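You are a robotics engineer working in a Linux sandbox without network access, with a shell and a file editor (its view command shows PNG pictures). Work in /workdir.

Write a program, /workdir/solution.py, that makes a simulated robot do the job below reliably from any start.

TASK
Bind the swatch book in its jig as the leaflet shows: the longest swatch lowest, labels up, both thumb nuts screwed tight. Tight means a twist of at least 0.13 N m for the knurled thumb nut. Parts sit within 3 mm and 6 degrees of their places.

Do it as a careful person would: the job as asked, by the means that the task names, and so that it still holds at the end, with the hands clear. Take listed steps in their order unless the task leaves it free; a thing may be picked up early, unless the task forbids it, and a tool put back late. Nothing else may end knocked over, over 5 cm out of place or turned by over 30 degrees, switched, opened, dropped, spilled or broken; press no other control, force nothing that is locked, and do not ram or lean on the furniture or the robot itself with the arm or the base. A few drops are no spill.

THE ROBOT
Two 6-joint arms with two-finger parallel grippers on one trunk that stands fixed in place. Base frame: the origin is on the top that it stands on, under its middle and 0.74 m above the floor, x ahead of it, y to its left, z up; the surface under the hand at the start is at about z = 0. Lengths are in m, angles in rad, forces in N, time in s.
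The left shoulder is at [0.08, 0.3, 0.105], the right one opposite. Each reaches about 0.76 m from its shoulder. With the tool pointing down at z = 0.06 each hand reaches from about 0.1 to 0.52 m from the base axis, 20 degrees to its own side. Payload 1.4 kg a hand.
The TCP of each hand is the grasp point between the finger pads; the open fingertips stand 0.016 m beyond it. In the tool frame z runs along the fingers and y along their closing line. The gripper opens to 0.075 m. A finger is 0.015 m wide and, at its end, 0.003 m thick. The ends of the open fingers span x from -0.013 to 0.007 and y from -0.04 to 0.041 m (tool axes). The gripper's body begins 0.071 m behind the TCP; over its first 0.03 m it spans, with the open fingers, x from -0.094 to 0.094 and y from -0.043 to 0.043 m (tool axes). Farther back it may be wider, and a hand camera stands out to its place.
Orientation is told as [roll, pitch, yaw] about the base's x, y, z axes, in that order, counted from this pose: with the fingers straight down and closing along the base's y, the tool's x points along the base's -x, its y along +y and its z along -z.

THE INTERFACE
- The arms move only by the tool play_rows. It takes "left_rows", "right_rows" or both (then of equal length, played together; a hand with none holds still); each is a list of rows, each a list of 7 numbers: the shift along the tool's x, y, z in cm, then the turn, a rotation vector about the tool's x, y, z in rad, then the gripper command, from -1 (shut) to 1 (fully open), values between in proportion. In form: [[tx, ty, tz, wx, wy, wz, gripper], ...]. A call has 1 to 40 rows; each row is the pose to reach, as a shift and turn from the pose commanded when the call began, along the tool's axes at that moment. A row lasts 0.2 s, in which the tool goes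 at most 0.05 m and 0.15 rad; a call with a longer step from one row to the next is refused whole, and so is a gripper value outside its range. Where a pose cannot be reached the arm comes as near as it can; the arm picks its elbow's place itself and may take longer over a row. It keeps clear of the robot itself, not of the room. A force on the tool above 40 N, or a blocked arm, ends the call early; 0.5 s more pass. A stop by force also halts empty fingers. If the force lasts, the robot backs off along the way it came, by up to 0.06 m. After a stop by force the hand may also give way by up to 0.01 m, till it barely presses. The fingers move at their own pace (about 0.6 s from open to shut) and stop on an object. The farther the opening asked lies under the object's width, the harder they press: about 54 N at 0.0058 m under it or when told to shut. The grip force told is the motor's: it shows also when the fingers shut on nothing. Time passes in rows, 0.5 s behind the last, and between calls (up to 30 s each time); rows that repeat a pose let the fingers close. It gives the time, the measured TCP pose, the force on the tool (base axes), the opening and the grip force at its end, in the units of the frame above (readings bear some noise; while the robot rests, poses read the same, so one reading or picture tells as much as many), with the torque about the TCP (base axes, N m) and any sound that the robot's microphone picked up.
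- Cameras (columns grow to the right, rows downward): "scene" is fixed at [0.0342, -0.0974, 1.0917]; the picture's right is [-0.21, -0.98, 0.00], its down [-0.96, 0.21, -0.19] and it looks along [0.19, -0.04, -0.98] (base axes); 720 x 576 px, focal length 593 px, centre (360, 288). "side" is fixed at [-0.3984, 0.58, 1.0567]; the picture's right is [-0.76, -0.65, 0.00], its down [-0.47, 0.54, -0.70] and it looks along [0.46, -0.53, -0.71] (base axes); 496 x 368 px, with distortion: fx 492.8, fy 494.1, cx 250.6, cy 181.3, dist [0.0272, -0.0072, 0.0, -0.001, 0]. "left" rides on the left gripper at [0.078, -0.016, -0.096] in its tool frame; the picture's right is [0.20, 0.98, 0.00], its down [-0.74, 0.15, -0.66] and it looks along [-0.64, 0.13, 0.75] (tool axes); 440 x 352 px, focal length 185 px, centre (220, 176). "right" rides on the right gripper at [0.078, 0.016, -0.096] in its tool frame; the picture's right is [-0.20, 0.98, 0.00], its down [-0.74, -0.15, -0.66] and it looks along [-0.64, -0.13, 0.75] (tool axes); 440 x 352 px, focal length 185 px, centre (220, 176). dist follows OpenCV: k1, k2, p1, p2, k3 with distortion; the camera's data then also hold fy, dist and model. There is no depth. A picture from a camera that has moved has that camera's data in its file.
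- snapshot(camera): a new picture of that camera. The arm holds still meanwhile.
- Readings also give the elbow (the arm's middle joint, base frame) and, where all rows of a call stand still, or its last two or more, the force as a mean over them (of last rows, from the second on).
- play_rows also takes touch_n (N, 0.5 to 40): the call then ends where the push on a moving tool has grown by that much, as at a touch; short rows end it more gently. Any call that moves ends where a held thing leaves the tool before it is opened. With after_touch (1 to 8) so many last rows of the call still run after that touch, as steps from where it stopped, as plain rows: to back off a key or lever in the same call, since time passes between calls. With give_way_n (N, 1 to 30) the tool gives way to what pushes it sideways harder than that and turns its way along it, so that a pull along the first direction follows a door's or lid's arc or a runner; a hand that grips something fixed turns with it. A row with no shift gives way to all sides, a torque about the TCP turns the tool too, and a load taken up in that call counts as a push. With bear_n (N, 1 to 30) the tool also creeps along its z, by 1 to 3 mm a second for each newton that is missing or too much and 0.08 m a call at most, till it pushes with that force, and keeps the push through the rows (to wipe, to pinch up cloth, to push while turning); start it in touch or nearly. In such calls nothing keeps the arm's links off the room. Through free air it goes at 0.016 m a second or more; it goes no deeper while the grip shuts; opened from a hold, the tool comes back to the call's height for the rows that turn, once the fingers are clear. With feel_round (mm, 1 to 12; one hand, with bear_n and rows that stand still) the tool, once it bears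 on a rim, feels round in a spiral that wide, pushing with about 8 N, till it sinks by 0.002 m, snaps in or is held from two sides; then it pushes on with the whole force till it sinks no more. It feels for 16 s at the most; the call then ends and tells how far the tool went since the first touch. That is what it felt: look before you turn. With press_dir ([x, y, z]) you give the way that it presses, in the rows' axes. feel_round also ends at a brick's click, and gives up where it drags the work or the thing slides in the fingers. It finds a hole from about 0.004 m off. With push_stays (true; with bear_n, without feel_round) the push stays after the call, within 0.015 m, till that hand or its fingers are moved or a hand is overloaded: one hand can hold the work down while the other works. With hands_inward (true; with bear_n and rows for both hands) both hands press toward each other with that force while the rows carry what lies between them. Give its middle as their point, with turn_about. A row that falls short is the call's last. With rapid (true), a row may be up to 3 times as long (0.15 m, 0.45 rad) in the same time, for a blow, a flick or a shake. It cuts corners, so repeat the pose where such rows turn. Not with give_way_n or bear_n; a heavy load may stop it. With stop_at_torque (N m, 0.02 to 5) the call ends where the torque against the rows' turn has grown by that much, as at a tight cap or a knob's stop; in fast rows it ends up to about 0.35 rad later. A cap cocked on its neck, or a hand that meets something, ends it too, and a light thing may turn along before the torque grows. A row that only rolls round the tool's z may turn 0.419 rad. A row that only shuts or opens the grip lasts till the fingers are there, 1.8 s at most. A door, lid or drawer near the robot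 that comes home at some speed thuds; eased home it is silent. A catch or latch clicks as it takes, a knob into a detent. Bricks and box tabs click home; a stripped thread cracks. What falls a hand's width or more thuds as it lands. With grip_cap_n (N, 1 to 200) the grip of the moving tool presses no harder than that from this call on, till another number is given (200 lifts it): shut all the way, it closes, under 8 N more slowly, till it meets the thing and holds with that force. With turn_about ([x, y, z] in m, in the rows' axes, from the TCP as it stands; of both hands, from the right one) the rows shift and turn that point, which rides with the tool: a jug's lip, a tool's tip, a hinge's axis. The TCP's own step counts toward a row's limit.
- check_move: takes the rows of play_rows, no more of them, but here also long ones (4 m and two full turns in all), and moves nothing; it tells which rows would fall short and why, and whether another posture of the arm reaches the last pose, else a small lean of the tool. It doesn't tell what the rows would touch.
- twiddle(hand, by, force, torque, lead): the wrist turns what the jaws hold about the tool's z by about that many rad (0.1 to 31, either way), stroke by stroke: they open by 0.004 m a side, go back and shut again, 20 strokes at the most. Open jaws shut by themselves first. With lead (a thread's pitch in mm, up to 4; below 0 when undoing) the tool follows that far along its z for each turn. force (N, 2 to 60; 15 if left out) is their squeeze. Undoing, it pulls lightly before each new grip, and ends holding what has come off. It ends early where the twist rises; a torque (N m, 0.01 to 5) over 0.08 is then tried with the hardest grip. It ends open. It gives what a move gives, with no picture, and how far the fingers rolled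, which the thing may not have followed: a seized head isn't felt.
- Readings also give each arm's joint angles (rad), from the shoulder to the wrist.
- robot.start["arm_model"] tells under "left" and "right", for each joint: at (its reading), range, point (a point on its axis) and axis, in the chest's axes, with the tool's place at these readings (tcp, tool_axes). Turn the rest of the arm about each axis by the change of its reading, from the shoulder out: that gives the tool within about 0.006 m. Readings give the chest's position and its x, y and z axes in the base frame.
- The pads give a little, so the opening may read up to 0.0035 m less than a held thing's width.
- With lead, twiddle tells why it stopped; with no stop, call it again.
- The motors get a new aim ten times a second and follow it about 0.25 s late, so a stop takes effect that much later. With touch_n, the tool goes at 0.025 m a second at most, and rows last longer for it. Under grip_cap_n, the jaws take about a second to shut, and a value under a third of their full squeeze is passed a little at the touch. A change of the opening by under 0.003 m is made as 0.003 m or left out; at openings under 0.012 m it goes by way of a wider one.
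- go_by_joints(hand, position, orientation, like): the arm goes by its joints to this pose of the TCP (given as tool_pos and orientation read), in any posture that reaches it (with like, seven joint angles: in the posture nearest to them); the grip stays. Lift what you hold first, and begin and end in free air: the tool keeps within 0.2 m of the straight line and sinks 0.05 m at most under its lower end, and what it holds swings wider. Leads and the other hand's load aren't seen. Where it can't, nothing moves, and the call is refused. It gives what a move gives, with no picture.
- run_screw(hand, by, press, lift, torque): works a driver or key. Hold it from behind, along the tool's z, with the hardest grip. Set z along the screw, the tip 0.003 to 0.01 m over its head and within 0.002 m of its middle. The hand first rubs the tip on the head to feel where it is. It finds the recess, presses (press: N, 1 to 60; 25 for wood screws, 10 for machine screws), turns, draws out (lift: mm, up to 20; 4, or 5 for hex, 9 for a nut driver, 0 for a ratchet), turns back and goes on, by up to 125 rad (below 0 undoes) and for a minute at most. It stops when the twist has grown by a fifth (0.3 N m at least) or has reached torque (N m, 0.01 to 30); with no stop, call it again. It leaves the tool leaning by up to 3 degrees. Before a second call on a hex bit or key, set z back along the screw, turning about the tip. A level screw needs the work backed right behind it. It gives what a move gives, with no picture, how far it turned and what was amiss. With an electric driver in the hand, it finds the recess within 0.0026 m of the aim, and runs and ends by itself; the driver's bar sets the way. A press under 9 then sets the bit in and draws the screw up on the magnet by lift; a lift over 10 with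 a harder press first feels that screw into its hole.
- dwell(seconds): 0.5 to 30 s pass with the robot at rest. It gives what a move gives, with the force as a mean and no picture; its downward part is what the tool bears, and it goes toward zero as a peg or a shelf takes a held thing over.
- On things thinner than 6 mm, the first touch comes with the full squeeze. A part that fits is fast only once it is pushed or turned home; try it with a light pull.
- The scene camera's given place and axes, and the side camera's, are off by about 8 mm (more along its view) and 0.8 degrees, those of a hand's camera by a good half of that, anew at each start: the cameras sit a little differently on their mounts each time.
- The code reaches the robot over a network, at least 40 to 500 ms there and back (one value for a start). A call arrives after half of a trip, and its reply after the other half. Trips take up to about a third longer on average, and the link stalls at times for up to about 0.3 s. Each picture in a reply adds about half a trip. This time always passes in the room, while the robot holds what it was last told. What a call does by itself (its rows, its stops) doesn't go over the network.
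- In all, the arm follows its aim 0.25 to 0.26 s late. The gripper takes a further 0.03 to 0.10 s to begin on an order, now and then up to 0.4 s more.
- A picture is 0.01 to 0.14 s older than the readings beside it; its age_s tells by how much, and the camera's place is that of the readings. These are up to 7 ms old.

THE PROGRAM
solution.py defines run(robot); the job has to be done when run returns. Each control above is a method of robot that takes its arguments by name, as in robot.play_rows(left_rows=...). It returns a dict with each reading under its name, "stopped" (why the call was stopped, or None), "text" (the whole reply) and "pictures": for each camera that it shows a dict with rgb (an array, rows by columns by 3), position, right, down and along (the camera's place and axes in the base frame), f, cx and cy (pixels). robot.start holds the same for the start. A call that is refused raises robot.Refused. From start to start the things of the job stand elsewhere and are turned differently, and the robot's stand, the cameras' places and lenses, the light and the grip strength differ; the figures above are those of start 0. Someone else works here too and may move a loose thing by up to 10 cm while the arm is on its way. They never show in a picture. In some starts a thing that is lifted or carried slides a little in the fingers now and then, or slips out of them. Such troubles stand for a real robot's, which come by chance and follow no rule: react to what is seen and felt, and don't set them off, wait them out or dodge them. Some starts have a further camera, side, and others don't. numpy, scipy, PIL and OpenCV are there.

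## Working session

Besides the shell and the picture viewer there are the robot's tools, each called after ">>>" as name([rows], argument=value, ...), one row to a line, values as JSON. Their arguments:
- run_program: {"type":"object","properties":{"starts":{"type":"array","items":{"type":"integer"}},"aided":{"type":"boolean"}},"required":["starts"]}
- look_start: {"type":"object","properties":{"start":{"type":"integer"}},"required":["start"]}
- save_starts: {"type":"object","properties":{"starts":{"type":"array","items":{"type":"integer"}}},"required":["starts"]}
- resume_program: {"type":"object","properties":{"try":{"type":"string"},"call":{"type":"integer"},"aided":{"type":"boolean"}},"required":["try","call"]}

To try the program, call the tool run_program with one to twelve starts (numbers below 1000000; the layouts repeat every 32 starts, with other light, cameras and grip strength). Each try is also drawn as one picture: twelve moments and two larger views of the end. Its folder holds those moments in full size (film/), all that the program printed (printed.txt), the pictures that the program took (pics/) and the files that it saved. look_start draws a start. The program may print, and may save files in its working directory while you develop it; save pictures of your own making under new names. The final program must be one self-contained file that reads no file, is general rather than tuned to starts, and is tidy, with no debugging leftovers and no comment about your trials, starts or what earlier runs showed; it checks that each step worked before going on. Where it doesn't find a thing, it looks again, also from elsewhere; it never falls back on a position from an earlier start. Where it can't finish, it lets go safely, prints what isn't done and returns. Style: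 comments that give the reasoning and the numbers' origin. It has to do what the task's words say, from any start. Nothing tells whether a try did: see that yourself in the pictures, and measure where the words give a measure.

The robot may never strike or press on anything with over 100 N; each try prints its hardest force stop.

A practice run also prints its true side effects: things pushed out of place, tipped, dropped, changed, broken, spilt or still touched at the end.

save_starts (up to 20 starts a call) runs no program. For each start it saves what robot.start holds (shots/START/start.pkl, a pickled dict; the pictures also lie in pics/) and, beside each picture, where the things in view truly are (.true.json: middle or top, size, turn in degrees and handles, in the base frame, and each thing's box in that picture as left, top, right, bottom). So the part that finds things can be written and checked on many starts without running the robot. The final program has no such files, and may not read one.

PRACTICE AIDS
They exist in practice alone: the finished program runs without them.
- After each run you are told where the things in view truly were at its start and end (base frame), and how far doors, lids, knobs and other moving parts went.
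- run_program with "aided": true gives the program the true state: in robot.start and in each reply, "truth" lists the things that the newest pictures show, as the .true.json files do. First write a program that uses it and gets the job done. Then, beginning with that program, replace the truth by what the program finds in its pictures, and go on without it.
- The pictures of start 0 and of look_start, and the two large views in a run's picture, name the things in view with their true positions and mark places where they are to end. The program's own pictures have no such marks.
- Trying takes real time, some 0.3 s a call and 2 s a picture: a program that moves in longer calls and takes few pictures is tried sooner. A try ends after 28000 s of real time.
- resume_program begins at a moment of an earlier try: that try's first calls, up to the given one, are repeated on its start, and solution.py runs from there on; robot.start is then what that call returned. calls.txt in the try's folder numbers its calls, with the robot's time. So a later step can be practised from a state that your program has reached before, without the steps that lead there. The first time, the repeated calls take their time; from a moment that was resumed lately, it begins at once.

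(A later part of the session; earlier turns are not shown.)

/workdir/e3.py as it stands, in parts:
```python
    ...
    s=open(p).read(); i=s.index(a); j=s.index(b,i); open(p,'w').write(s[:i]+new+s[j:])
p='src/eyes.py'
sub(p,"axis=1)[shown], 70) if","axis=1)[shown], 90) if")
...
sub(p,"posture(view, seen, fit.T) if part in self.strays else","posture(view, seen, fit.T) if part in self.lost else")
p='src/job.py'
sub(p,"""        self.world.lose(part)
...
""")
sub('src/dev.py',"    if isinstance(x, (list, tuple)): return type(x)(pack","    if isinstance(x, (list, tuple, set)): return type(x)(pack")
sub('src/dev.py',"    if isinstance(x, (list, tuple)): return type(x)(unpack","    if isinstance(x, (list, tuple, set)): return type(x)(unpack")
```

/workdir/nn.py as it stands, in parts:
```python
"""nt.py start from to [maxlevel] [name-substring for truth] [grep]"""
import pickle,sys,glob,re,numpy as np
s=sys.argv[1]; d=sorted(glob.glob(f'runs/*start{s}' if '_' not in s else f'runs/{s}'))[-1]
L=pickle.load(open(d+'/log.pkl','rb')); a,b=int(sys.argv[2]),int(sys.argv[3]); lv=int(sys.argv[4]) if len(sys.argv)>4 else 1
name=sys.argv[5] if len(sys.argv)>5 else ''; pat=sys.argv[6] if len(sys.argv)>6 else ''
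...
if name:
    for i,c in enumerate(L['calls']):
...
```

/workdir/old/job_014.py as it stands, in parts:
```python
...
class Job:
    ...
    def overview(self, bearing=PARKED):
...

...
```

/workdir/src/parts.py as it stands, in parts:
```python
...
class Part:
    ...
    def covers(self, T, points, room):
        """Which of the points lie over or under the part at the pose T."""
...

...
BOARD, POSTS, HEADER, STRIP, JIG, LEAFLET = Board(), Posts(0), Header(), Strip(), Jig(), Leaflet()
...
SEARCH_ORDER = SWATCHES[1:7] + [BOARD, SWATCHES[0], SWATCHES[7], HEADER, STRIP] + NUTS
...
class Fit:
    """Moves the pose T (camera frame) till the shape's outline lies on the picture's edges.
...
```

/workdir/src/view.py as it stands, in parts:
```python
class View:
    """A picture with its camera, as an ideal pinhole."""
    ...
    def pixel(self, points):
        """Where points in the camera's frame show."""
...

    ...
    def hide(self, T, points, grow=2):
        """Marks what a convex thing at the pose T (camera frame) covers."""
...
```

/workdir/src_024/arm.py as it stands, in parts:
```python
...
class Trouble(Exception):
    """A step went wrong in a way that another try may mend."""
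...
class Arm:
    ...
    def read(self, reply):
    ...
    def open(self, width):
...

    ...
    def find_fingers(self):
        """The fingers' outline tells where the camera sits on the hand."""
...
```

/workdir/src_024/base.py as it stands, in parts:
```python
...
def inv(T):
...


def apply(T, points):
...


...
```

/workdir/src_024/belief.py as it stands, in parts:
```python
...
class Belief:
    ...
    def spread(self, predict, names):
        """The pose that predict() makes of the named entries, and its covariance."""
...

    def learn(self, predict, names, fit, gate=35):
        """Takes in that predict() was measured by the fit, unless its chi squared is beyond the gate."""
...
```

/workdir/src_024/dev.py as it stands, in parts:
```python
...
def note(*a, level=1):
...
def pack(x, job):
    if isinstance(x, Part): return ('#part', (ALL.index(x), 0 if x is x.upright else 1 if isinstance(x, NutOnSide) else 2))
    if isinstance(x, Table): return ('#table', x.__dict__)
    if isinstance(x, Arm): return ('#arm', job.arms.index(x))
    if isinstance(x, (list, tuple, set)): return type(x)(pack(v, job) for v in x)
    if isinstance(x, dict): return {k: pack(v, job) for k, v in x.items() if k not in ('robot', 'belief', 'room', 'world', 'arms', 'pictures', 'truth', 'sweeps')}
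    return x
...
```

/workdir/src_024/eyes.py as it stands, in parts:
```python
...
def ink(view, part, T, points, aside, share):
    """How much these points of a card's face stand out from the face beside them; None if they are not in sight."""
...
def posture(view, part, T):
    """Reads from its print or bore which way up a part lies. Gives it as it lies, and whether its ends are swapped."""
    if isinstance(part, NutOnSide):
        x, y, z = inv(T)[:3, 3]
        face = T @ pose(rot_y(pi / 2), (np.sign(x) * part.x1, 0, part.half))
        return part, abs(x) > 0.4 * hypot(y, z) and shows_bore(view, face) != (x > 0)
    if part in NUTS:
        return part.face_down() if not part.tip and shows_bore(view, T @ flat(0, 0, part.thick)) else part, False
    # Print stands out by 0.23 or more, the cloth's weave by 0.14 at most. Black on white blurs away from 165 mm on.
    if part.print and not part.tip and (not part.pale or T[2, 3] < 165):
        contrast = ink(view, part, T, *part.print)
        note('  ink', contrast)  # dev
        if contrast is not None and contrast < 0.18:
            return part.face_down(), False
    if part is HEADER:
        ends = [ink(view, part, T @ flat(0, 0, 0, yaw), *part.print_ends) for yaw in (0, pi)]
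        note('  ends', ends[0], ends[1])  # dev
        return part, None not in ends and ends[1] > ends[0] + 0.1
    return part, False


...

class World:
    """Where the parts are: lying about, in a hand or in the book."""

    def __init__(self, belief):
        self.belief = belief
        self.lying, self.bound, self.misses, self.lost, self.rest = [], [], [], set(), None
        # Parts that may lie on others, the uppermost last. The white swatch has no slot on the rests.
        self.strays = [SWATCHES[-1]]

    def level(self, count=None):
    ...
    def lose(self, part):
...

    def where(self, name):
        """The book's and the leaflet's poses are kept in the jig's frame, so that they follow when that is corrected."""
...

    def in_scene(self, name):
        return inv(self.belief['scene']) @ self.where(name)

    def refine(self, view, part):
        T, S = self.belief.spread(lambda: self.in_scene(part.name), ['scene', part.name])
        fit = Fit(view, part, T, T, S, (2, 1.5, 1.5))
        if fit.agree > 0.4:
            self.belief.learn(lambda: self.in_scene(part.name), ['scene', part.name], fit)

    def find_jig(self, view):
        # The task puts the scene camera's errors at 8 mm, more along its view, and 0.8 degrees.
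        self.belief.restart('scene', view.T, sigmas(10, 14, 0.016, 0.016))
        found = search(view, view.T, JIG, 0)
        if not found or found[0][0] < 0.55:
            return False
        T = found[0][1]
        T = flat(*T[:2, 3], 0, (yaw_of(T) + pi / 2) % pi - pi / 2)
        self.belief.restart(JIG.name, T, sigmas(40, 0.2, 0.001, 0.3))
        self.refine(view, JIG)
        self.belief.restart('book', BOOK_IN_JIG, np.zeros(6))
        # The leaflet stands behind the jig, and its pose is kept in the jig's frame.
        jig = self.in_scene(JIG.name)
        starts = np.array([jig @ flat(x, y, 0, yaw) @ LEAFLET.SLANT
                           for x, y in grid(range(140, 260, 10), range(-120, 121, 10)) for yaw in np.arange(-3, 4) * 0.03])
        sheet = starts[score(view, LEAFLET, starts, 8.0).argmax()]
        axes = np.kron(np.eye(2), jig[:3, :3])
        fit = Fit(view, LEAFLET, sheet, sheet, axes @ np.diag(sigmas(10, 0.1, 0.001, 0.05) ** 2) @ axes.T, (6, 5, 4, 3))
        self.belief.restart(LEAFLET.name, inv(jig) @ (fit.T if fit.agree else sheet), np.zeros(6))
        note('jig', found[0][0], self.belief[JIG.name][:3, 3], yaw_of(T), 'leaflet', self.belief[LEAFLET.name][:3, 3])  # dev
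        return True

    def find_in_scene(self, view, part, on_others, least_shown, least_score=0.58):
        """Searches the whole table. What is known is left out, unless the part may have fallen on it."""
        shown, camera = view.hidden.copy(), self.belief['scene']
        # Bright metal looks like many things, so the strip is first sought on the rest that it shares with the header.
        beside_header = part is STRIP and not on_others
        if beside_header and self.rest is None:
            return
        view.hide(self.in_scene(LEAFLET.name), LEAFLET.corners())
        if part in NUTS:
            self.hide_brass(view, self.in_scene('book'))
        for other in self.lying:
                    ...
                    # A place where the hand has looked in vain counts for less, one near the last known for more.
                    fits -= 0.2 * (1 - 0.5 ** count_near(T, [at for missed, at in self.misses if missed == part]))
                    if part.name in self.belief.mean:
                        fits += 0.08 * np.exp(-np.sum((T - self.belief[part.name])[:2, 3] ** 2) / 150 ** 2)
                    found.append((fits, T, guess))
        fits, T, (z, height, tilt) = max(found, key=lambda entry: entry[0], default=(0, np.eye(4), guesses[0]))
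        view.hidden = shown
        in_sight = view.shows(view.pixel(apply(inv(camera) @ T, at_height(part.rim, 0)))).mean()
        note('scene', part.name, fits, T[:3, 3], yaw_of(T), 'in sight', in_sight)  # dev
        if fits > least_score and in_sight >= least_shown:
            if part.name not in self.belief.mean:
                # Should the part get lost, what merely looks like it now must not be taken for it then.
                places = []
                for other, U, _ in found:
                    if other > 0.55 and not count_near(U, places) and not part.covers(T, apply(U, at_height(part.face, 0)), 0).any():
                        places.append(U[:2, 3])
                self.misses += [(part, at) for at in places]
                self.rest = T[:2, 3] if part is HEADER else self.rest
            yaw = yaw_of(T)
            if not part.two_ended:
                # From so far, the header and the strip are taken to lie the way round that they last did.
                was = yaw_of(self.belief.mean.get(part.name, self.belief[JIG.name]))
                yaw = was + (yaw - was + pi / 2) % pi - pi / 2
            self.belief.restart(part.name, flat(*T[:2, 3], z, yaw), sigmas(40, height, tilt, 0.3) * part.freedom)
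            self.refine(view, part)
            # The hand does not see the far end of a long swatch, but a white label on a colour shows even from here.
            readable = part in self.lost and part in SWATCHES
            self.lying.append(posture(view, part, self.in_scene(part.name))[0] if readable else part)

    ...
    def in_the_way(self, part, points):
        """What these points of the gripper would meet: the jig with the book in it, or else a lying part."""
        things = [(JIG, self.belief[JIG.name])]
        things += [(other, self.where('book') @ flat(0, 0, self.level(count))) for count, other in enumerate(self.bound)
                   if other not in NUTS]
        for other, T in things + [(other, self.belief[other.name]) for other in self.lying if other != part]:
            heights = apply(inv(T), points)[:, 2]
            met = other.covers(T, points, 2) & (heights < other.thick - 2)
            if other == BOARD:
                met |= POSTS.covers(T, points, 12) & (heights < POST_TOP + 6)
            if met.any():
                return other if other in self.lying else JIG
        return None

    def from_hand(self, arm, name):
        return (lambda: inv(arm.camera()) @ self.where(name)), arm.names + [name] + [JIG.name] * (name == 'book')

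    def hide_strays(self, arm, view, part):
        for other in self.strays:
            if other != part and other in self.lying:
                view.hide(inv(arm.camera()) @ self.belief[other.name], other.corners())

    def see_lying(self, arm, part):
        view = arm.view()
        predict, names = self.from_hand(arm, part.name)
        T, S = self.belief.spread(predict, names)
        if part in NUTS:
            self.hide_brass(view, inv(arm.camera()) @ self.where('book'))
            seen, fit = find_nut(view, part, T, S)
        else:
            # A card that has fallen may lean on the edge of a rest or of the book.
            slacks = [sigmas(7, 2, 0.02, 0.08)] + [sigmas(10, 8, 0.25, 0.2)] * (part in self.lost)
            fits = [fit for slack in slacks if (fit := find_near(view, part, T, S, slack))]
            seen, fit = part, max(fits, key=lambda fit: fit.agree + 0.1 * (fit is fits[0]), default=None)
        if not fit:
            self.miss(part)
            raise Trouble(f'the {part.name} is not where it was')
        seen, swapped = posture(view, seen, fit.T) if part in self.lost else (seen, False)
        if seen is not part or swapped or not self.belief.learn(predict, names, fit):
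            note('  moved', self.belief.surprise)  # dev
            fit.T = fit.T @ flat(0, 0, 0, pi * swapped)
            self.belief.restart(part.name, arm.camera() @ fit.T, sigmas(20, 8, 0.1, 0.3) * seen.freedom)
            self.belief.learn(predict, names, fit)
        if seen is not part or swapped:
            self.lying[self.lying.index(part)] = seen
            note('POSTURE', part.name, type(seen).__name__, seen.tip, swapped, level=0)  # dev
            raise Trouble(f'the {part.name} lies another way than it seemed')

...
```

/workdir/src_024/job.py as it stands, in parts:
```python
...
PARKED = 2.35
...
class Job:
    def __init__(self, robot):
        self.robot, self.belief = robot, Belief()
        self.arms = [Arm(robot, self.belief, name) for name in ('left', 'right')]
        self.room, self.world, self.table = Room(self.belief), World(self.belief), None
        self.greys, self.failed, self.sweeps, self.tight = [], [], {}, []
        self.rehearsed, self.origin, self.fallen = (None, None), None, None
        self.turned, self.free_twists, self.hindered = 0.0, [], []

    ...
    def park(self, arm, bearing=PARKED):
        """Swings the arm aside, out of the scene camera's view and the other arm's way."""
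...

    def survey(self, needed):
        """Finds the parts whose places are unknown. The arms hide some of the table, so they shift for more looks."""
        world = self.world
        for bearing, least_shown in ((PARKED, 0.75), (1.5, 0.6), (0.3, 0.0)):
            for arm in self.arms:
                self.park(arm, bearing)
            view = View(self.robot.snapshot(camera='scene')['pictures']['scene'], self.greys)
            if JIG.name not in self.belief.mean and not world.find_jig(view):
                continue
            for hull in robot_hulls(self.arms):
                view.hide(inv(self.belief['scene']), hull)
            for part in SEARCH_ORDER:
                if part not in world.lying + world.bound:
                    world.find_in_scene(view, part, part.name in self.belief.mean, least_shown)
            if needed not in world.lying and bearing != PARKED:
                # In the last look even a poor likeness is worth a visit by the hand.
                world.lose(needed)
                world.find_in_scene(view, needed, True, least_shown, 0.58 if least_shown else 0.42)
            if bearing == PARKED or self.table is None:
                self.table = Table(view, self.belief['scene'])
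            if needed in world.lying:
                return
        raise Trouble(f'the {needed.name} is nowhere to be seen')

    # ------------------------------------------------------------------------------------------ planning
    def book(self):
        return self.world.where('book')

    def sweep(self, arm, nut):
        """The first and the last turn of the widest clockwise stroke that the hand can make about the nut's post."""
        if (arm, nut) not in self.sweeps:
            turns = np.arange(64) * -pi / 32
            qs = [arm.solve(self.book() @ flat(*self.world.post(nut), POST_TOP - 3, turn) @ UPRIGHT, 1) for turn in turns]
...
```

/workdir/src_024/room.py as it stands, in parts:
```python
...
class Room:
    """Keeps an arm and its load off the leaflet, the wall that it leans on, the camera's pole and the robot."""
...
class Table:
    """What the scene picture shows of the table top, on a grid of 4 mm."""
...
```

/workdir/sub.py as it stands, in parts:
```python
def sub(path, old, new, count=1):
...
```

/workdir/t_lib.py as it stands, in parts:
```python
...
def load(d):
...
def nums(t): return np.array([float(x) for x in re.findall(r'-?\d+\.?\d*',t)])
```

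View /workdir/v/a.png

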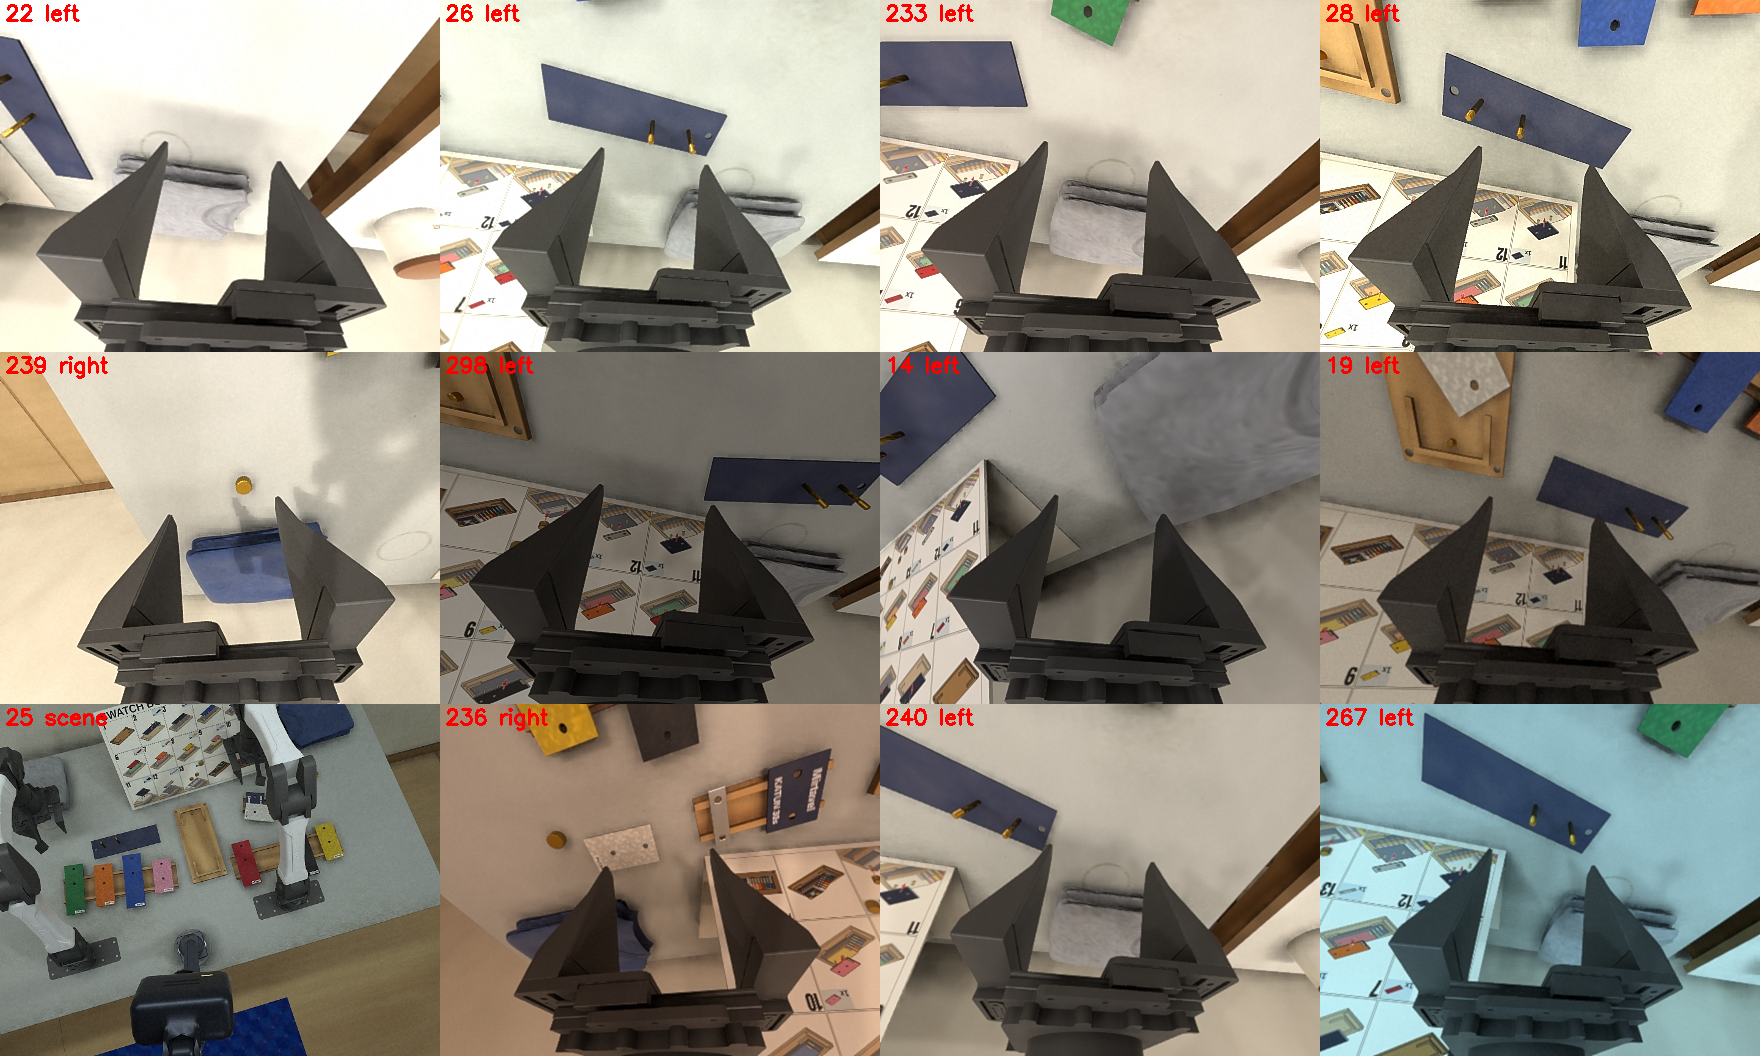

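```bash
cd /workdir && python - <<'E'
from sub import sub
import re
# ---- eyes
p='src/eyes.py'
sub(p,'''class World:
    """Where''','''class Overview:
    """The fixed camera. Like an arm, it gives views, its pose, and the names of what that pose depends on."""

    names = ['scene']

    def __init__(self, robot, belief):
        self.robot, self.belief, self.greys = robot, belief, []

    def camera(self):
        return self.belief['scene']

    def view(self):
        return View(self.robot.snapshot(camera='scene')['pictures']['scene'], self.greys)


class World:
    """Where''')
sub(p,'''    def in_scene(self, name):
        return inv(self.belief['scene']) @ self.where(name)

    def refine(self, view, part):
        T, S = self.belief.spread(lambda: self.in_scene(part.name), ['scene', part.name])
        fit = Fit(view, part, T, T, S, (2, 1.5, 1.5))
        if fit.agree > 0.4:
            self.belief.learn(lambda: self.in_scene(part.name), ['scene', part.name], fit)

    def find_jig(self, view):
''','''    def seen_by(self, eye, name):
        return inv(eye.camera()) @ self.where(name)

    def sight(self, eye, name):
        """What predicts a thing's pose in a camera's frame, and the entries of the belief that this depends on."""
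        return (lambda: self.seen_by(eye, name)), eye.names + [name] + [JIG.name] * (name == 'book')

    def refine(self, eye, view, part):
        T, S = self.belief.spread(*self.sight(eye, part.name))
        fit = Fit(view, part, T, T, S, (2, 1.5, 1.5))
        if fit.agree > 0.4:
            self.belief.learn(*self.sight(eye, part.name), fit)

    def find_jig(self, eye, view, least_score):
''')
sub(p,"found[0][0] < 0.55:\n            return False","found[0][0] < least_score:\n            return False")
sub(p,"self.refine(view, JIG)","self.refine(eye, view, JIG)")
sub(p,"self.refine(view, part)","self.refine(eye, view, part)")
sub(p,"def find_in_scene(self, view, part, on_others, least_shown, least_score=0.58):","def find_on_table(self, eye, view, part, on_others, least_shown, least_score):")
sub(p,"shown, camera = view.hidden.copy(), self.belief['scene']","shown, camera = view.hidden.copy(), eye.camera()")
sub(p,'''    def from_hand(self, arm, name):
        return (lambda: inv(arm.camera()) @ self.where(name)), arm.names + [name] + [JIG.name] * (name == 'book')

''','')
s=open(p).read()
s=s.replace('self.in_scene(','self.seen_by(eye, ').replace('self.from_hand(','self.sight(')
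s=s.replace("inv(arm.camera()) @ self.belief[other.name]","self.seen_by(arm, other.name)").replace("inv(arm.camera()) @ self.where('book')","self.seen_by(arm, 'book')")
s=s.replace("note('scene', part.name,","note('scene', eye.names[0], part.name,")
open(p,'w').write(s)
sub(p,"met = other.covers(T, points, 2) & (heights < other.thick - 2)","# The fingertips reach a little under a card, and heights err: what it lies on must not count.\n            met = other.covers(T, points, 2) & (heights < other.thick - 4)")
sub(p,'''    # Print stands out by 0.23 or more, the cloth's weave by 0.14 at most. Black on white blurs away from 165 mm on.
    if part.print and not part.tip and (not part.pale or T[2, 3] < 165):
        contrast = ink(view, part, T, *part.print)
        note('  ink', contrast)  # dev
        if contrast is not None and contrast < 0.18:
''','''    # White on a colour stands out by 0.23 or more, and a bare back by 0.13 at most. The thin black print of the white
    # swatch does so by only 0.15, and only where a millimetre takes up a pixel.
    sharp = np.linalg.norm(np.subtract(*view.pixel(apply(T, [[part.x0, 0, 0], [part.x0 + 1, 0, 0]])))) > 0.9
    if part.print and not part.tip and (sharp or not part.pale):
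        contrast = ink(view, part, T, *part.print)
        note('  ink', contrast)  # dev
        if contrast is not None and contrast < (0.14 if part.pale else 0.18):
''')
# ---- job
p='src/job.py'
s=open(p).read()
a=s.index('    def survey(self, needed):'); b=s.index('    # ------------------------------------------------------------------------------------------ planning')
s=s[:a]+'''    def look_round(self, eye):
        """A view of the table in which the robot itself is left out."""
        view = eye.view()
        if JIG.name in self.belief.mean:
            for hull in robot_hulls(arm for arm in self.arms if arm is not eye):
                view.hide(inv(eye.camera()), hull)
        return view

    def survey(self, needed):
        """Finds the parts whose places are unknown, or at least the needed one.

        The arms hide some of the table, and from any one place a part may glint white. So the arms shift for more
        looks, and their own cameras look too. In a second round even a poor likeness is worth a visit by the hand."""
        world = self.world
        for least_score, least_shown in ((0.58, 0.7), (0.42, 0.3)):
            for bearing in (PARKED, 1.5, 0.4, -0.6):
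                for arm in self.arms:
                    self.park(arm, bearing)
                if JIG.name not in self.belief.mean and not world.find_jig(self.overview, self.overview.view(), least_score):
                    continue
                view = self.look_round(self.overview)
                if bearing == PARKED or self.table is None:
                    self.table = Table(view, self.overview.camera())
                    for part in SEARCH_ORDER:
                        if part not in world.lying + world.bound:
                            world.find_on_table(self.overview, view, part, part.name in self.belief.mean, 0.75, 0.58)
                for eye in [self.overview] + self.arms * (bearing != PARKED):
                    if needed not in world.lying:
                        world.lose(needed)
                        seen = view if eye is self.overview else self.look_round(eye)
                        world.find_on_table(eye, seen, needed, True, least_shown, least_score)
                if needed in world.lying:
                    return
        raise Trouble(f'the {needed.name} is nowhere to be seen')

'''+s[b:]
open(p,'w').write(s)
sub(p,'''        self.room, self.world, self.table = Room(self.belief), World(self.belief), None
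        self.greys, self.failed, self.sweeps, self.tight = [], [], {}, []
''','''        self.overview, self.room, self.world = Overview(robot, self.belief), Room(self.belief), World(self.belief)
        self.table, self.failed, self.sweeps, self.tight = None, [], {}, []
''')
sub(p,'''        for arm in self.arms:
            self.park(arm)
            arm.find_fingers()''','''        for arm in self.arms:
            # At the start the hand looks at the table, which sets its camera's white balance.
            View(self.robot.start['pictures'][arm.name], arm.greys)
        for arm in self.arms:
            self.park(arm)
            arm.find_fingers()''')
sub('src/dev.py',"'arms', 'pictures',","'arms', 'overview', 'pictures',")
E
grep -n "in_scene\|from_hand\|self.greys" src/*.py; sed -n '/def find_on_table/,/def as_it_lies/p' src/eyes.py
```

```text
src/arm.py:38:        self.lean, self.greys, self.grip = np.zeros(6), [], 1.0
src/arm.py:213:        view = View(self.robot.snapshot(camera=self.name)['pictures'][self.name], self.greys)
src/arm.py:223:        view = View(self.robot.snapshot(camera=self.name)['pictures'][self.name], self.greys)
src/eyes.py:88:        self.robot, self.belief, self.greys = robot, belief, []
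src/eyes.py:94:        return View(self.robot.snapshot(camera='scene')['pictures']['scene'], self.greys)
    def find_on_table(self, eye, view, part, on_others, least_shown, least_score):
        """Searches the whole table. What is known is left out, unless the part may have fallen on it."""
        shown, camera = view.hidden.copy(), eye.camera()
        # Bright metal looks like many things, so the strip is first sought on the rest that it shares with the header.
        beside_header = part is STRIP and not on_others
        if beside_header and self.rest is None:
            return
        view.hide(self.seen_by(eye, LEAFLET.name), LEAFLET.corners())
        if part in NUTS:
            self.hide_brass(view, self.seen_by(eye, 'book'))
        for other in self.lying:
            if not on_others or np.linalg.norm(np.subtract(other.colours[0], part.colours[0])) < 0.35:
                view.hide(self.seen_by(eye, other.name), other.corners(POST_TOP if other is BOARD else None), 1)
        on_book_too = bool(self.bound) and on_others and (part not in NUTS or STRIP in self.bound)
        if self.bound and not on_book_too:
            view.hide(self.seen_by(eye, 'book'), BOARD.corners(POST_TOP), 1)
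        # Each guess has a height, and how unsure that and the tilt are.
        if part in self.strays:
            guesses = [(0 if part in NUTS else 8, 8, 0.12)]
        else:
            guesses = [(0 if part in NUTS or part is BOARD else REST_TOP, 0.3, 0.003)]
        if on_book_too:
            guesses.append((JIG_TOP + (self.level() + POST_TOP) / 2, 20, 0.2))
        found = []
        for guess, around in zip(guesses, (self.rest if beside_header else None, self.where('book')[:3, 3])):
            for fits, T in search(view, camera, part, guess[0], around, 110):
                on_book = on_book_too and BOARD.covers(self.where('book'), apply(T, at_height(part.face, 0)), 0).mean() > 0.3
                if on_book == (guess is not guesses[0]):
                    # A place where the hand has looked in vain counts for less, one near the last known for more.
                    fits -= 0.2 * (1 - 0.5 ** count_near(T, [at for missed, at in self.misses if missed == part]))
                    if part.name in self.belief.mean:
                        fits += 0.08 * np.exp(-np.sum((T - self.belief[part.name])[:2, 3] ** 2) / 150 ** 2)
                    found.append((fits, T, guess))
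        fits, T, (z, height, tilt) = max(found, key=lambda entry: entry[0], default=(0, np.eye(4), guesses[0]))
        view.hidden = shown
        in_sight = view.shows(view.pixel(apply(inv(camera) @ T, at_height(part.rim, 0)))).mean()
        note('scene', eye.names[0], part.name, fits, T[:3, 3], yaw_of(T), 'in sight', in_sight)  # dev
        if fits > least_score and in_sight >= least_shown:
            if part.name not in self.belief.mean:
                # Should the part get lost, what merely looks like it now must not be taken for it then.
                places = []
                for other, U, _ in found:
                    if other > 0.55 and not count_near(U, places) and not part.covers(T, apply(U, at_height(part.face, 0)), 0).any():
                        places.append(U[:2, 3])
                self.misses += [(part, at) for at in places]
                self.rest = T[:2, 3] if part is HEADER else self.rest
            yaw = yaw_of(T)
            if not part.two_ended:
                # From so far, the header and the strip are taken to lie the way round that they last did.
                was = yaw_of(self.belief.mean.get(part.name, self.belief[JIG.name]))
                yaw = was + (yaw - was + pi / 2) % pi - pi / 2
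            self.belief.restart(part.name, flat(*T[:2, 3], z, yaw), sigmas(40, height, tilt, 0.3) * part.freedom)
            self.refine(eye, view, part)
            # The hand does not see the far end of a long swatch, but a white label on a colour shows even from here.
            readable = part in self.lost and part in SWATCHES
            self.lying.append(posture(view, part, self.seen_by(eye, part.name))[0] if readable else part)

    def as_it_lies(self, part):
```

```bash
cd /workdir && python - <<'E'
from sub import sub
sub('src/eyes.py',"posture(view, seen, fit.T) if part in self.lost else","posture(view, seen, fit.T) if part in self.lost or part is HEADER else")
E
cat > t_nutdepth.py <<'E'
from t_lib import *
for d in sorted(glob.glob('runs/'+sys.argv[1]+'_*')):
    L=pickle.load(open(d+'/log.pkl','rb')); C=L['calls']; s=''
    for l,n,t in L['notes']:
        if t.startswith('  on top') or (l==0 and 'nut' in t and t[:3] in('PUT','MIS')):
            k=max(i for i in range(n) if C[i][0]=='snapshot'); tr=[x for x in C[k][2].get('truth',[]) if 'nut' in x['name']]
            x=max(tr,key=lambda x:x['centre'][2]) if tr else None; z=f"z{x['centre'][2]*1e3:.0f}t{x['tilt']}" if x else ''
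            s+=f' | top {z}' if l else f" {t[:3]} {nums(t)[2]:.2f} {z}"
    print(d[-3:],s)
E
python t_nutdepth.py 024; python nn.py 86 100 175 1 "black" "enter|MISS|PUT|posts" | cut -c1-150; python nn.py 95 435 510 1 "strip" "enter|MISS|PUT|posts" | cut -c1-150
```

```text
104  | top z66t1 PUT 1.89 z64t0 | top z66t0 PUT 1.64 z64t0
110  | top z66t1 PUT 1.50 z64t0 | top z66t1 PUT 1.60 z64t0
114  | top z66t1 PUT 1.63 z64t0
t86  | top z66t1 MIS 1.11 z64t0 MIS 0.95 z64t0 MIS 1.00 z64t0 PUT 1.41 z65t1 | top z66t0 PUT 1.75 z64t0
t88  | top z66t1 PUT 1.52 z64t0 | top z66t0 PUT 1.52 z64t0
t89 
t91  | top z66t0 PUT 1.54 z64t0 | top z66t0 PUT 2.00 z64t0
t92  | top z66t0 PUT 1.59 z64t0 | top z66t0 PUT 1.32 z64t0
t93  | top z66t0 PUT 1.63 z64t0 | top z66t1 PUT 1.59 z64t0
t94  | top z66t1 PUT 2.20 z64t0 | top z66t1 PUT 2.10 z64t0
t95  | top z66t0 MIS 0.31 z66t1 PUT 1.96 z64t0 | top z66t1 PUT 1.69 z64t0
t99  | top z66t2 PUT 2.10 z64t0 | top z66t3 PUT 1.95 z64t0
100    TRUE black  [261.0, -471.0, 14.0] yaw -86.0 tilt 0
102    TRUE black  [261.0, -471.0, 14.0] yaw -86.0 tilt 0
104    TRUE black  [261.0, -471.0, 14.0] yaw -86.0 tilt 0
106    TRUE black  [261.0, -471.0, 14.0] yaw -86.0 tilt 0
109    TRUE black  [261.0, -471.0, 14.0] yaw -86.0 tilt 0
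114    TRUE black  [295.0, -199.0, 66.0] yaw -90.0 tilt 1
115   enter 0.00 0.00 depth 0.34 at [1.58 0.77 -0.34 0.19 0.30 -0.48] F [-7.1 -2.8 4.0]
116   enter 0.00 0.00 depth 0.17 at [2.3 1.10 -0.17 0.21 0.23 -0.58] F [-3.9 -1.50 4.2]
117   enter 0.00 0.00 depth 0.42 at [2.3 1.27 -0.42 0.10 0.56 -0.58] F [-5.1 -2.4 5.2]
118   enter 0.00 0.00 depth 0.47 at [2.3 1.35 -0.47 -0.10 1.18 -0.76] F [-4.3 -1.30 6.4]
119    TRUE black  [295.0, -199.0, 62.0] yaw -91.0 tilt 1
120   enter 0.00 0.00 depth 0.33 at [2.4 1.42 -0.33 -0.08 1.16 -0.77] F [-5.8 -1.30 5.4]
120 MISS black swatch 0.00 0.00
123    TRUE black  [297.0, -199.0, 67.0] yaw -90.0 tilt 1
124   enter 1.50 0.00 depth 0.13 at [2.4 0.40 -0.13 0.00 0.09 -0.30] F [-2.6 -0.90 5.0]
125   enter 1.50 0.00 depth 0.19 at [3.1 1.02 -0.19 0.16 0.26 -0.33] F [-5.6 -2.0 3.2]
126   enter 1.50 0.00 depth 0.56 at [3.3 1.10 -0.56 0.12 0.41 -0.33] F [-6.2 -2.6 5.7]
127   enter 1.50 0.00 depth 0.53 at [3.0 1.51 -0.53 -0.13 1.51 -0.26] F [-0.90 -1.00 7.2]
128    TRUE black  [296.0, -199.0, 63.0] yaw -90.0 tilt 1
129   enter 1.50 0.00 depth 0.52 at [3.1 1.51 -0.52 -0.14 1.51 -0.27] F [-1.10 -1.70 8.4]
129 MISS black swatch 1.50 0.00
132    TRUE black  [293.0, -200.0, 67.0] yaw -90.0 tilt 1
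137    TRUE black  [296.0, -201.0, 66.0] yaw -90.0 tilt 2
138   enter 0.75 -1.30 depth 0.17 at [1.44 -0.97 -0.17 -0.32 -1.10 -0.05] F [-5.8 -1.90 3.0]
139   enter 0.75 -1.30 depth 0.37 at [1.76 -0.53 -0.37 -0.25 -0.73 -0.03] F [-4.4 -0.60 3.7]
140   enter 0.75 -1.30 depth 0.49 at [1.80 -0.32 -0.49 -0.36 -0.08 -0.02] F [-5.4 -2.7 6.2]
141   enter 0.75 -1.30 depth 0.48 at [1.48 0.01 -0.48 -0.40 0.77 -0.04] F [-5.4 -2.2 4.6]
142    TRUE black  [294.0, -201.0, 62.0] yaw -90.0 tilt 1
143   enter 0.75 -1.30 depth 0.44 at [1.49 0.02 -0.44 -0.39 0.96 -0.03] F [-4.8 -2.0 4.5]
143 MISS black swatch 0.75 -1.30
146    TRUE black  [295.0, -201.0, 68.0] yaw -90.0 tilt 1
150    TRUE black  [294.0, -199.0, 69.0] yaw -90.0 tilt 1
152   enter 0.75 1.30 depth 0.27 at [1.24 1.75 -0.27 0.76 0.60 -0.04] F [-6.6 -3.1 3.5]
153   enter 0.75 1.30 depth 0.44 at [2.2 2.2 -0.44 0.74 0.82 -0.06] F [-4.6 -1.40 3.5]
154   enter 0.75 1.30 depth 0.48 at [2.4 2.2 -0.48 0.59 1.28 -0.06] F [-5.6 -3.2 6.2]
155   enter 0.75 1.30 depth 0.19 at [2.1 2.3 -0.19 0.30 2.3 -0.05] F [-2.9 -1.50 6.6]
156    TRUE black  [295.0, -198.0, 63.0] yaw -90.0 tilt 1
157   enter 0.75 1.30 depth 0.09 at [2.3 2.3 -0.09 0.32 2.1 -0.05] F [-3.3 -1.20 6.0]
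157 MISS black swatch 0.75 1.30
160    TRUE black  [292.0, -199.0, 67.0] yaw -90.0 tilt 1
166   enter -1.50 0.00 depth 1.20 at [-1.53 -0.14 -1.20 -0.36 0.64 0.10] F [-6.5 -1.20 2.4]
167   enter -1.50 0.00 depth 6.5 at [-1.94 -1.22 -6.5 -1.55 2.3 -0.46] F [-0.80 0.00 0.90]
168    TRUE black  [291.0, -201.0, 56.0] yaw -90.0 tilt 2
169   enter -1.50 0.00 depth 6.6 at [-2.1 -1.18 -6.6 -1.57 2.5 -0.51] F [-0.90 -1.50 1.20]
170 PUT black swatch [-1.24 -0.29 0.34 -0.32 0.78 0.78]
175    TRUE black  [292.0, -201.0, 16.0] yaw -89.0 tilt 0
175   posts 0.62 2.5 [0.17 -0.43 -0.00 -0.00 0.00 0.14]
435    TRUE bindin [406.0, -214.0, 14.0] yaw -88.0 tilt 0
438    TRUE bindin [406.0, -214.0, 14.0] yaw -88.0 tilt 0
443    TRUE bindin [340.0, 0.0, 67.0] yaw -90.0 tilt 2
444   enter 0.00 0.00 depth 1.32 at [0.32 -0.23 -1.32 0.24 0.83 -0.30] F [-2.9 -2.6 2.3]
445   enter 0.00 0.00 depth 2.1 at [0.19 -0.18 -2.1 0.16 1.00 -0.75] F [-6.3 -7.7 -0.30]
446   enter 0.00 0.00 depth 2.4 at [-0.02 -0.22 -2.4 0.06 1.09 -0.76] F [-4.2 -4.8 4.2]
447   enter 0.00 0.00 depth 2.6 at [-0.07 -0.04 -2.6 0.07 1.20 -1.32] F [-4.1 -5.2 3.5]
448    TRUE bindin [338.0, 1.0, 62.0] yaw -90.0 tilt 0
449   enter 0.00 0.00 depth 2.7 at [-0.06 -0.04 -2.7 0.07 2.5 -1.30] F [-4.6 -4.9 2.8]
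449 MISS binding strip 0.00 0.00
452    TRUE bindin [341.0, 2.0, 73.0] yaw -90.0 tilt 2
456   enter 1.50 0.00 depth 1.37 at [1.90 -0.02 -1.37 -0.79 0.83 -0.23] F [-1.70 -1.60 3.4]
457   enter 1.50 0.00 depth 2.1 at [1.63 0.65 -2.1 -0.57 1.11 -0.40] F [-4.0 -4.3 1.50]
458   enter 1.50 0.00 depth 2.5 at [1.40 0.80 -2.5 -0.54 1.28 -0.38] F [-2.7 -3.6 3.6]
459   enter 1.50 0.00 depth 2.7 at [1.60 1.25 -2.7 -0.46 1.32 -0.94] F [-4.1 -5.1 1.60]
460    TRUE bindin [341.0, 2.0, 62.0] yaw -90.0 tilt 0
461   enter 1.50 0.00 depth 2.7 at [1.58 1.27 -2.7 -0.43 2.1 -1.09] F [-4.8 -5.6 3.2]
461 MISS binding strip 1.50 0.00
464    TRUE bindin [340.0, 0.0, 69.0] yaw -90.0 tilt 2
466   enter 0.75 -1.30 depth 1.71 at [1.14 -1.65 -1.71 -0.08 0.62 -0.24] F [-2.3 -5.1 2.2]
467   enter 0.75 -1.30 depth 2.3 at [1.53 -1.04 -2.3 0.09 0.56 -0.70] F [-3.1 -4.6 2.6]
468   enter 0.75 -1.30 depth 2.3 at [1.73 -0.82 -2.3 0.16 0.49 -0.70] F [-3.4 -5.0 3.6]
469   enter 0.75 -1.30 depth 2.6 at [2.0 -0.51 -2.6 0.15 0.51 -0.73] F [-6.1 -5.5 3.6]
470    TRUE bindin [341.0, 0.0, 62.0] yaw -90.0 tilt 0
471   enter 0.75 -1.30 depth 2.8 at [1.88 -0.57 -2.8 0.17 6.2 -0.90] F [-4.8 -4.5 2.8]
471 MISS binding strip 0.75 -1.30
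474    TRUE bindin [341.0, 1.0, 71.0] yaw -90.0 tilt 4
476    TRUE bindin [340.0, 2.0, 71.0] yaw -89.0 tilt 4
483    TRUE bindin [343.0, 1.0, 71.0] yaw -89.0 tilt 5
486   enter 0.75 1.30 depth -0.65 at [1.13 1.68 0.65 0.40 -9.1 0.06] F [-4.1 -5.4 1.10]
487   enter 0.75 1.30 depth 0.41 at [0.78 1.45 -0.41 0.11 -8.8 -0.26] F [-3.9 -4.3 1.70]
488   enter 0.75 1.30 depth 0.65 at [0.94 1.55 -0.65 0.11 -8.8 -0.27] F [-3.1 -3.0 3.9]
489   enter 0.75 1.30 depth 1.45 at [2.6 1.57 -1.45 -0.37 -9.3 -0.52] F [-2.9 -4.1 4.1]
490    TRUE bindin [345.0, 2.0, 62.0] yaw -90.0 tilt 0
491   enter 0.75 1.30 depth 0.57 at [2.1 1.67 -0.57 -0.46 -1.00 -0.38] F [-3.6 -3.1 4.8]
491 MISS binding strip 0.75 1.30
494    TRUE bindin [343.0, 1.0, 68.0] yaw -90.0 tilt 0
498   enter -1.50 0.00 depth 0.32 at [-1.00 -0.29 -0.32 -0.65 0.13 0.05] F [-1.70 -2.5 3.5]
499   enter -1.50 0.00 depth 5.8 at [-0.05 -0.18 -5.8 -1.48 0.47 -0.47] F [0.20 -0.20 2.7]
500    TRUE bindin [344.0, -1.0, 56.0] yaw -90.0 tilt 1
501   enter -1.50 0.00 depth 6.2 at [0.08 -0.24 -6.2 -1.60 -0.23 -0.31] F [-0.30 0.50 2.8]
502 PUT binding strip [0.28 -0.06 -0.75 -0.30 0.22 -0.07]
507    TRUE bindin [342.0, 0.0, 50.0] yaw -90.0 tilt 0
507   posts 0.52 1.83 [0.40 -0.21 0.01 0.00 0.00 -0.01]
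```

```bash
cd /workdir && ls && wc -l src/*.py && cat build.py
```

```text
build.py
cases
crop.py
data.py
e1.py
e2.py
e3.py
ev_0.pkl
ev_1.pkl
got22.pkl
mont.py
nn.py
o1.txt
o2.txt
old
ortho.py
pics
prof.txt
replay.py
runs
shots
show.py
sol_019.py
sol_020.py
sol_024.py
solution.py
src
src_019
src_020
src_024
start0
story.py
sub.py
t_dither.py
t_enter.py
t_enter2.py
t_ev.py
t_flip.py
t_held.py
t_ink.py
t_j.py
t_lag.py
t_leaf.py
t_leaf2.py
t_leaf3.py
t_lib.py
t_nut.py
t_nut2.py
t_nutcol.py
t_nutdepth.py
t_one.py
t_pin.py
t_plan.py
t_post.py
t_post2.py
t_print.py
t_prof.py
t_reach.py
t_route.py
t_route2.py
t_scene.py
t_self.py
t_self2.py
t_self3.py
t_self4.py
t_shots.py
t_spot.py
t_strip.py
t_tilt.py
t_tilt2.py
t_tint.py
t_touch.py
t_twist.py
t_wb.py
t_white.py
tints.pkl
v
vm.py
vw.py
x_dither.py
x_flip.py
x_fric.py
x_nut.py
x_nut2.py
x_self.py
zoom.py
   240 src/arm.py
   125 src/base.py
    75 src/belief.py
    66 src/collect.py
    57 src/dev.py
   353 src/eyes.py
   754 src/job.py
   434 src/parts.py
   121 src/room.py
   121 src/view.py
  2346 total
import sys
MODS=('base','view','parts','belief','arm','room','eyes','job')
def source(dev=True):
    s=''.join(open(f'/workdir/src/{n}.py').read() for n in MODS+(('dev',) if dev else ()))
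    return s if dev else ''.join(l for l in s.splitlines(True) if not l.rstrip().endswith('# dev'))
if __name__=='__main__':
    s=source('final' not in sys.argv)
    if 'resume' in sys.argv:
        import pickle,zlib,base64
        k=sys.argv.index('resume'); key=sys.argv[k+2]
        call,blob=pickle.load(open(f'runs/{sys.argv[k+1]}/log.pkl','rb'))['states'][int(key) if key.isdigit() else key]
        s+=f"import zlib, base64\nBLOB = base64.b64decode({base64.b64encode(blob)!r})\nBASE[0] = {call}\ndef real_run(robot):\n    job = restore(robot, BLOB); print(job.work()); [job.park(a) for a in job.arms]\n"
        print('resume at call',call)
    for extra in sys.argv[1:]:
        if extra.endswith('.py'): s+=open(extra).read()
    compile(s,'solution.py','exec'); open('/workdir/solution.py','w').write(s); print(len(s.splitlines()),'lines')
```

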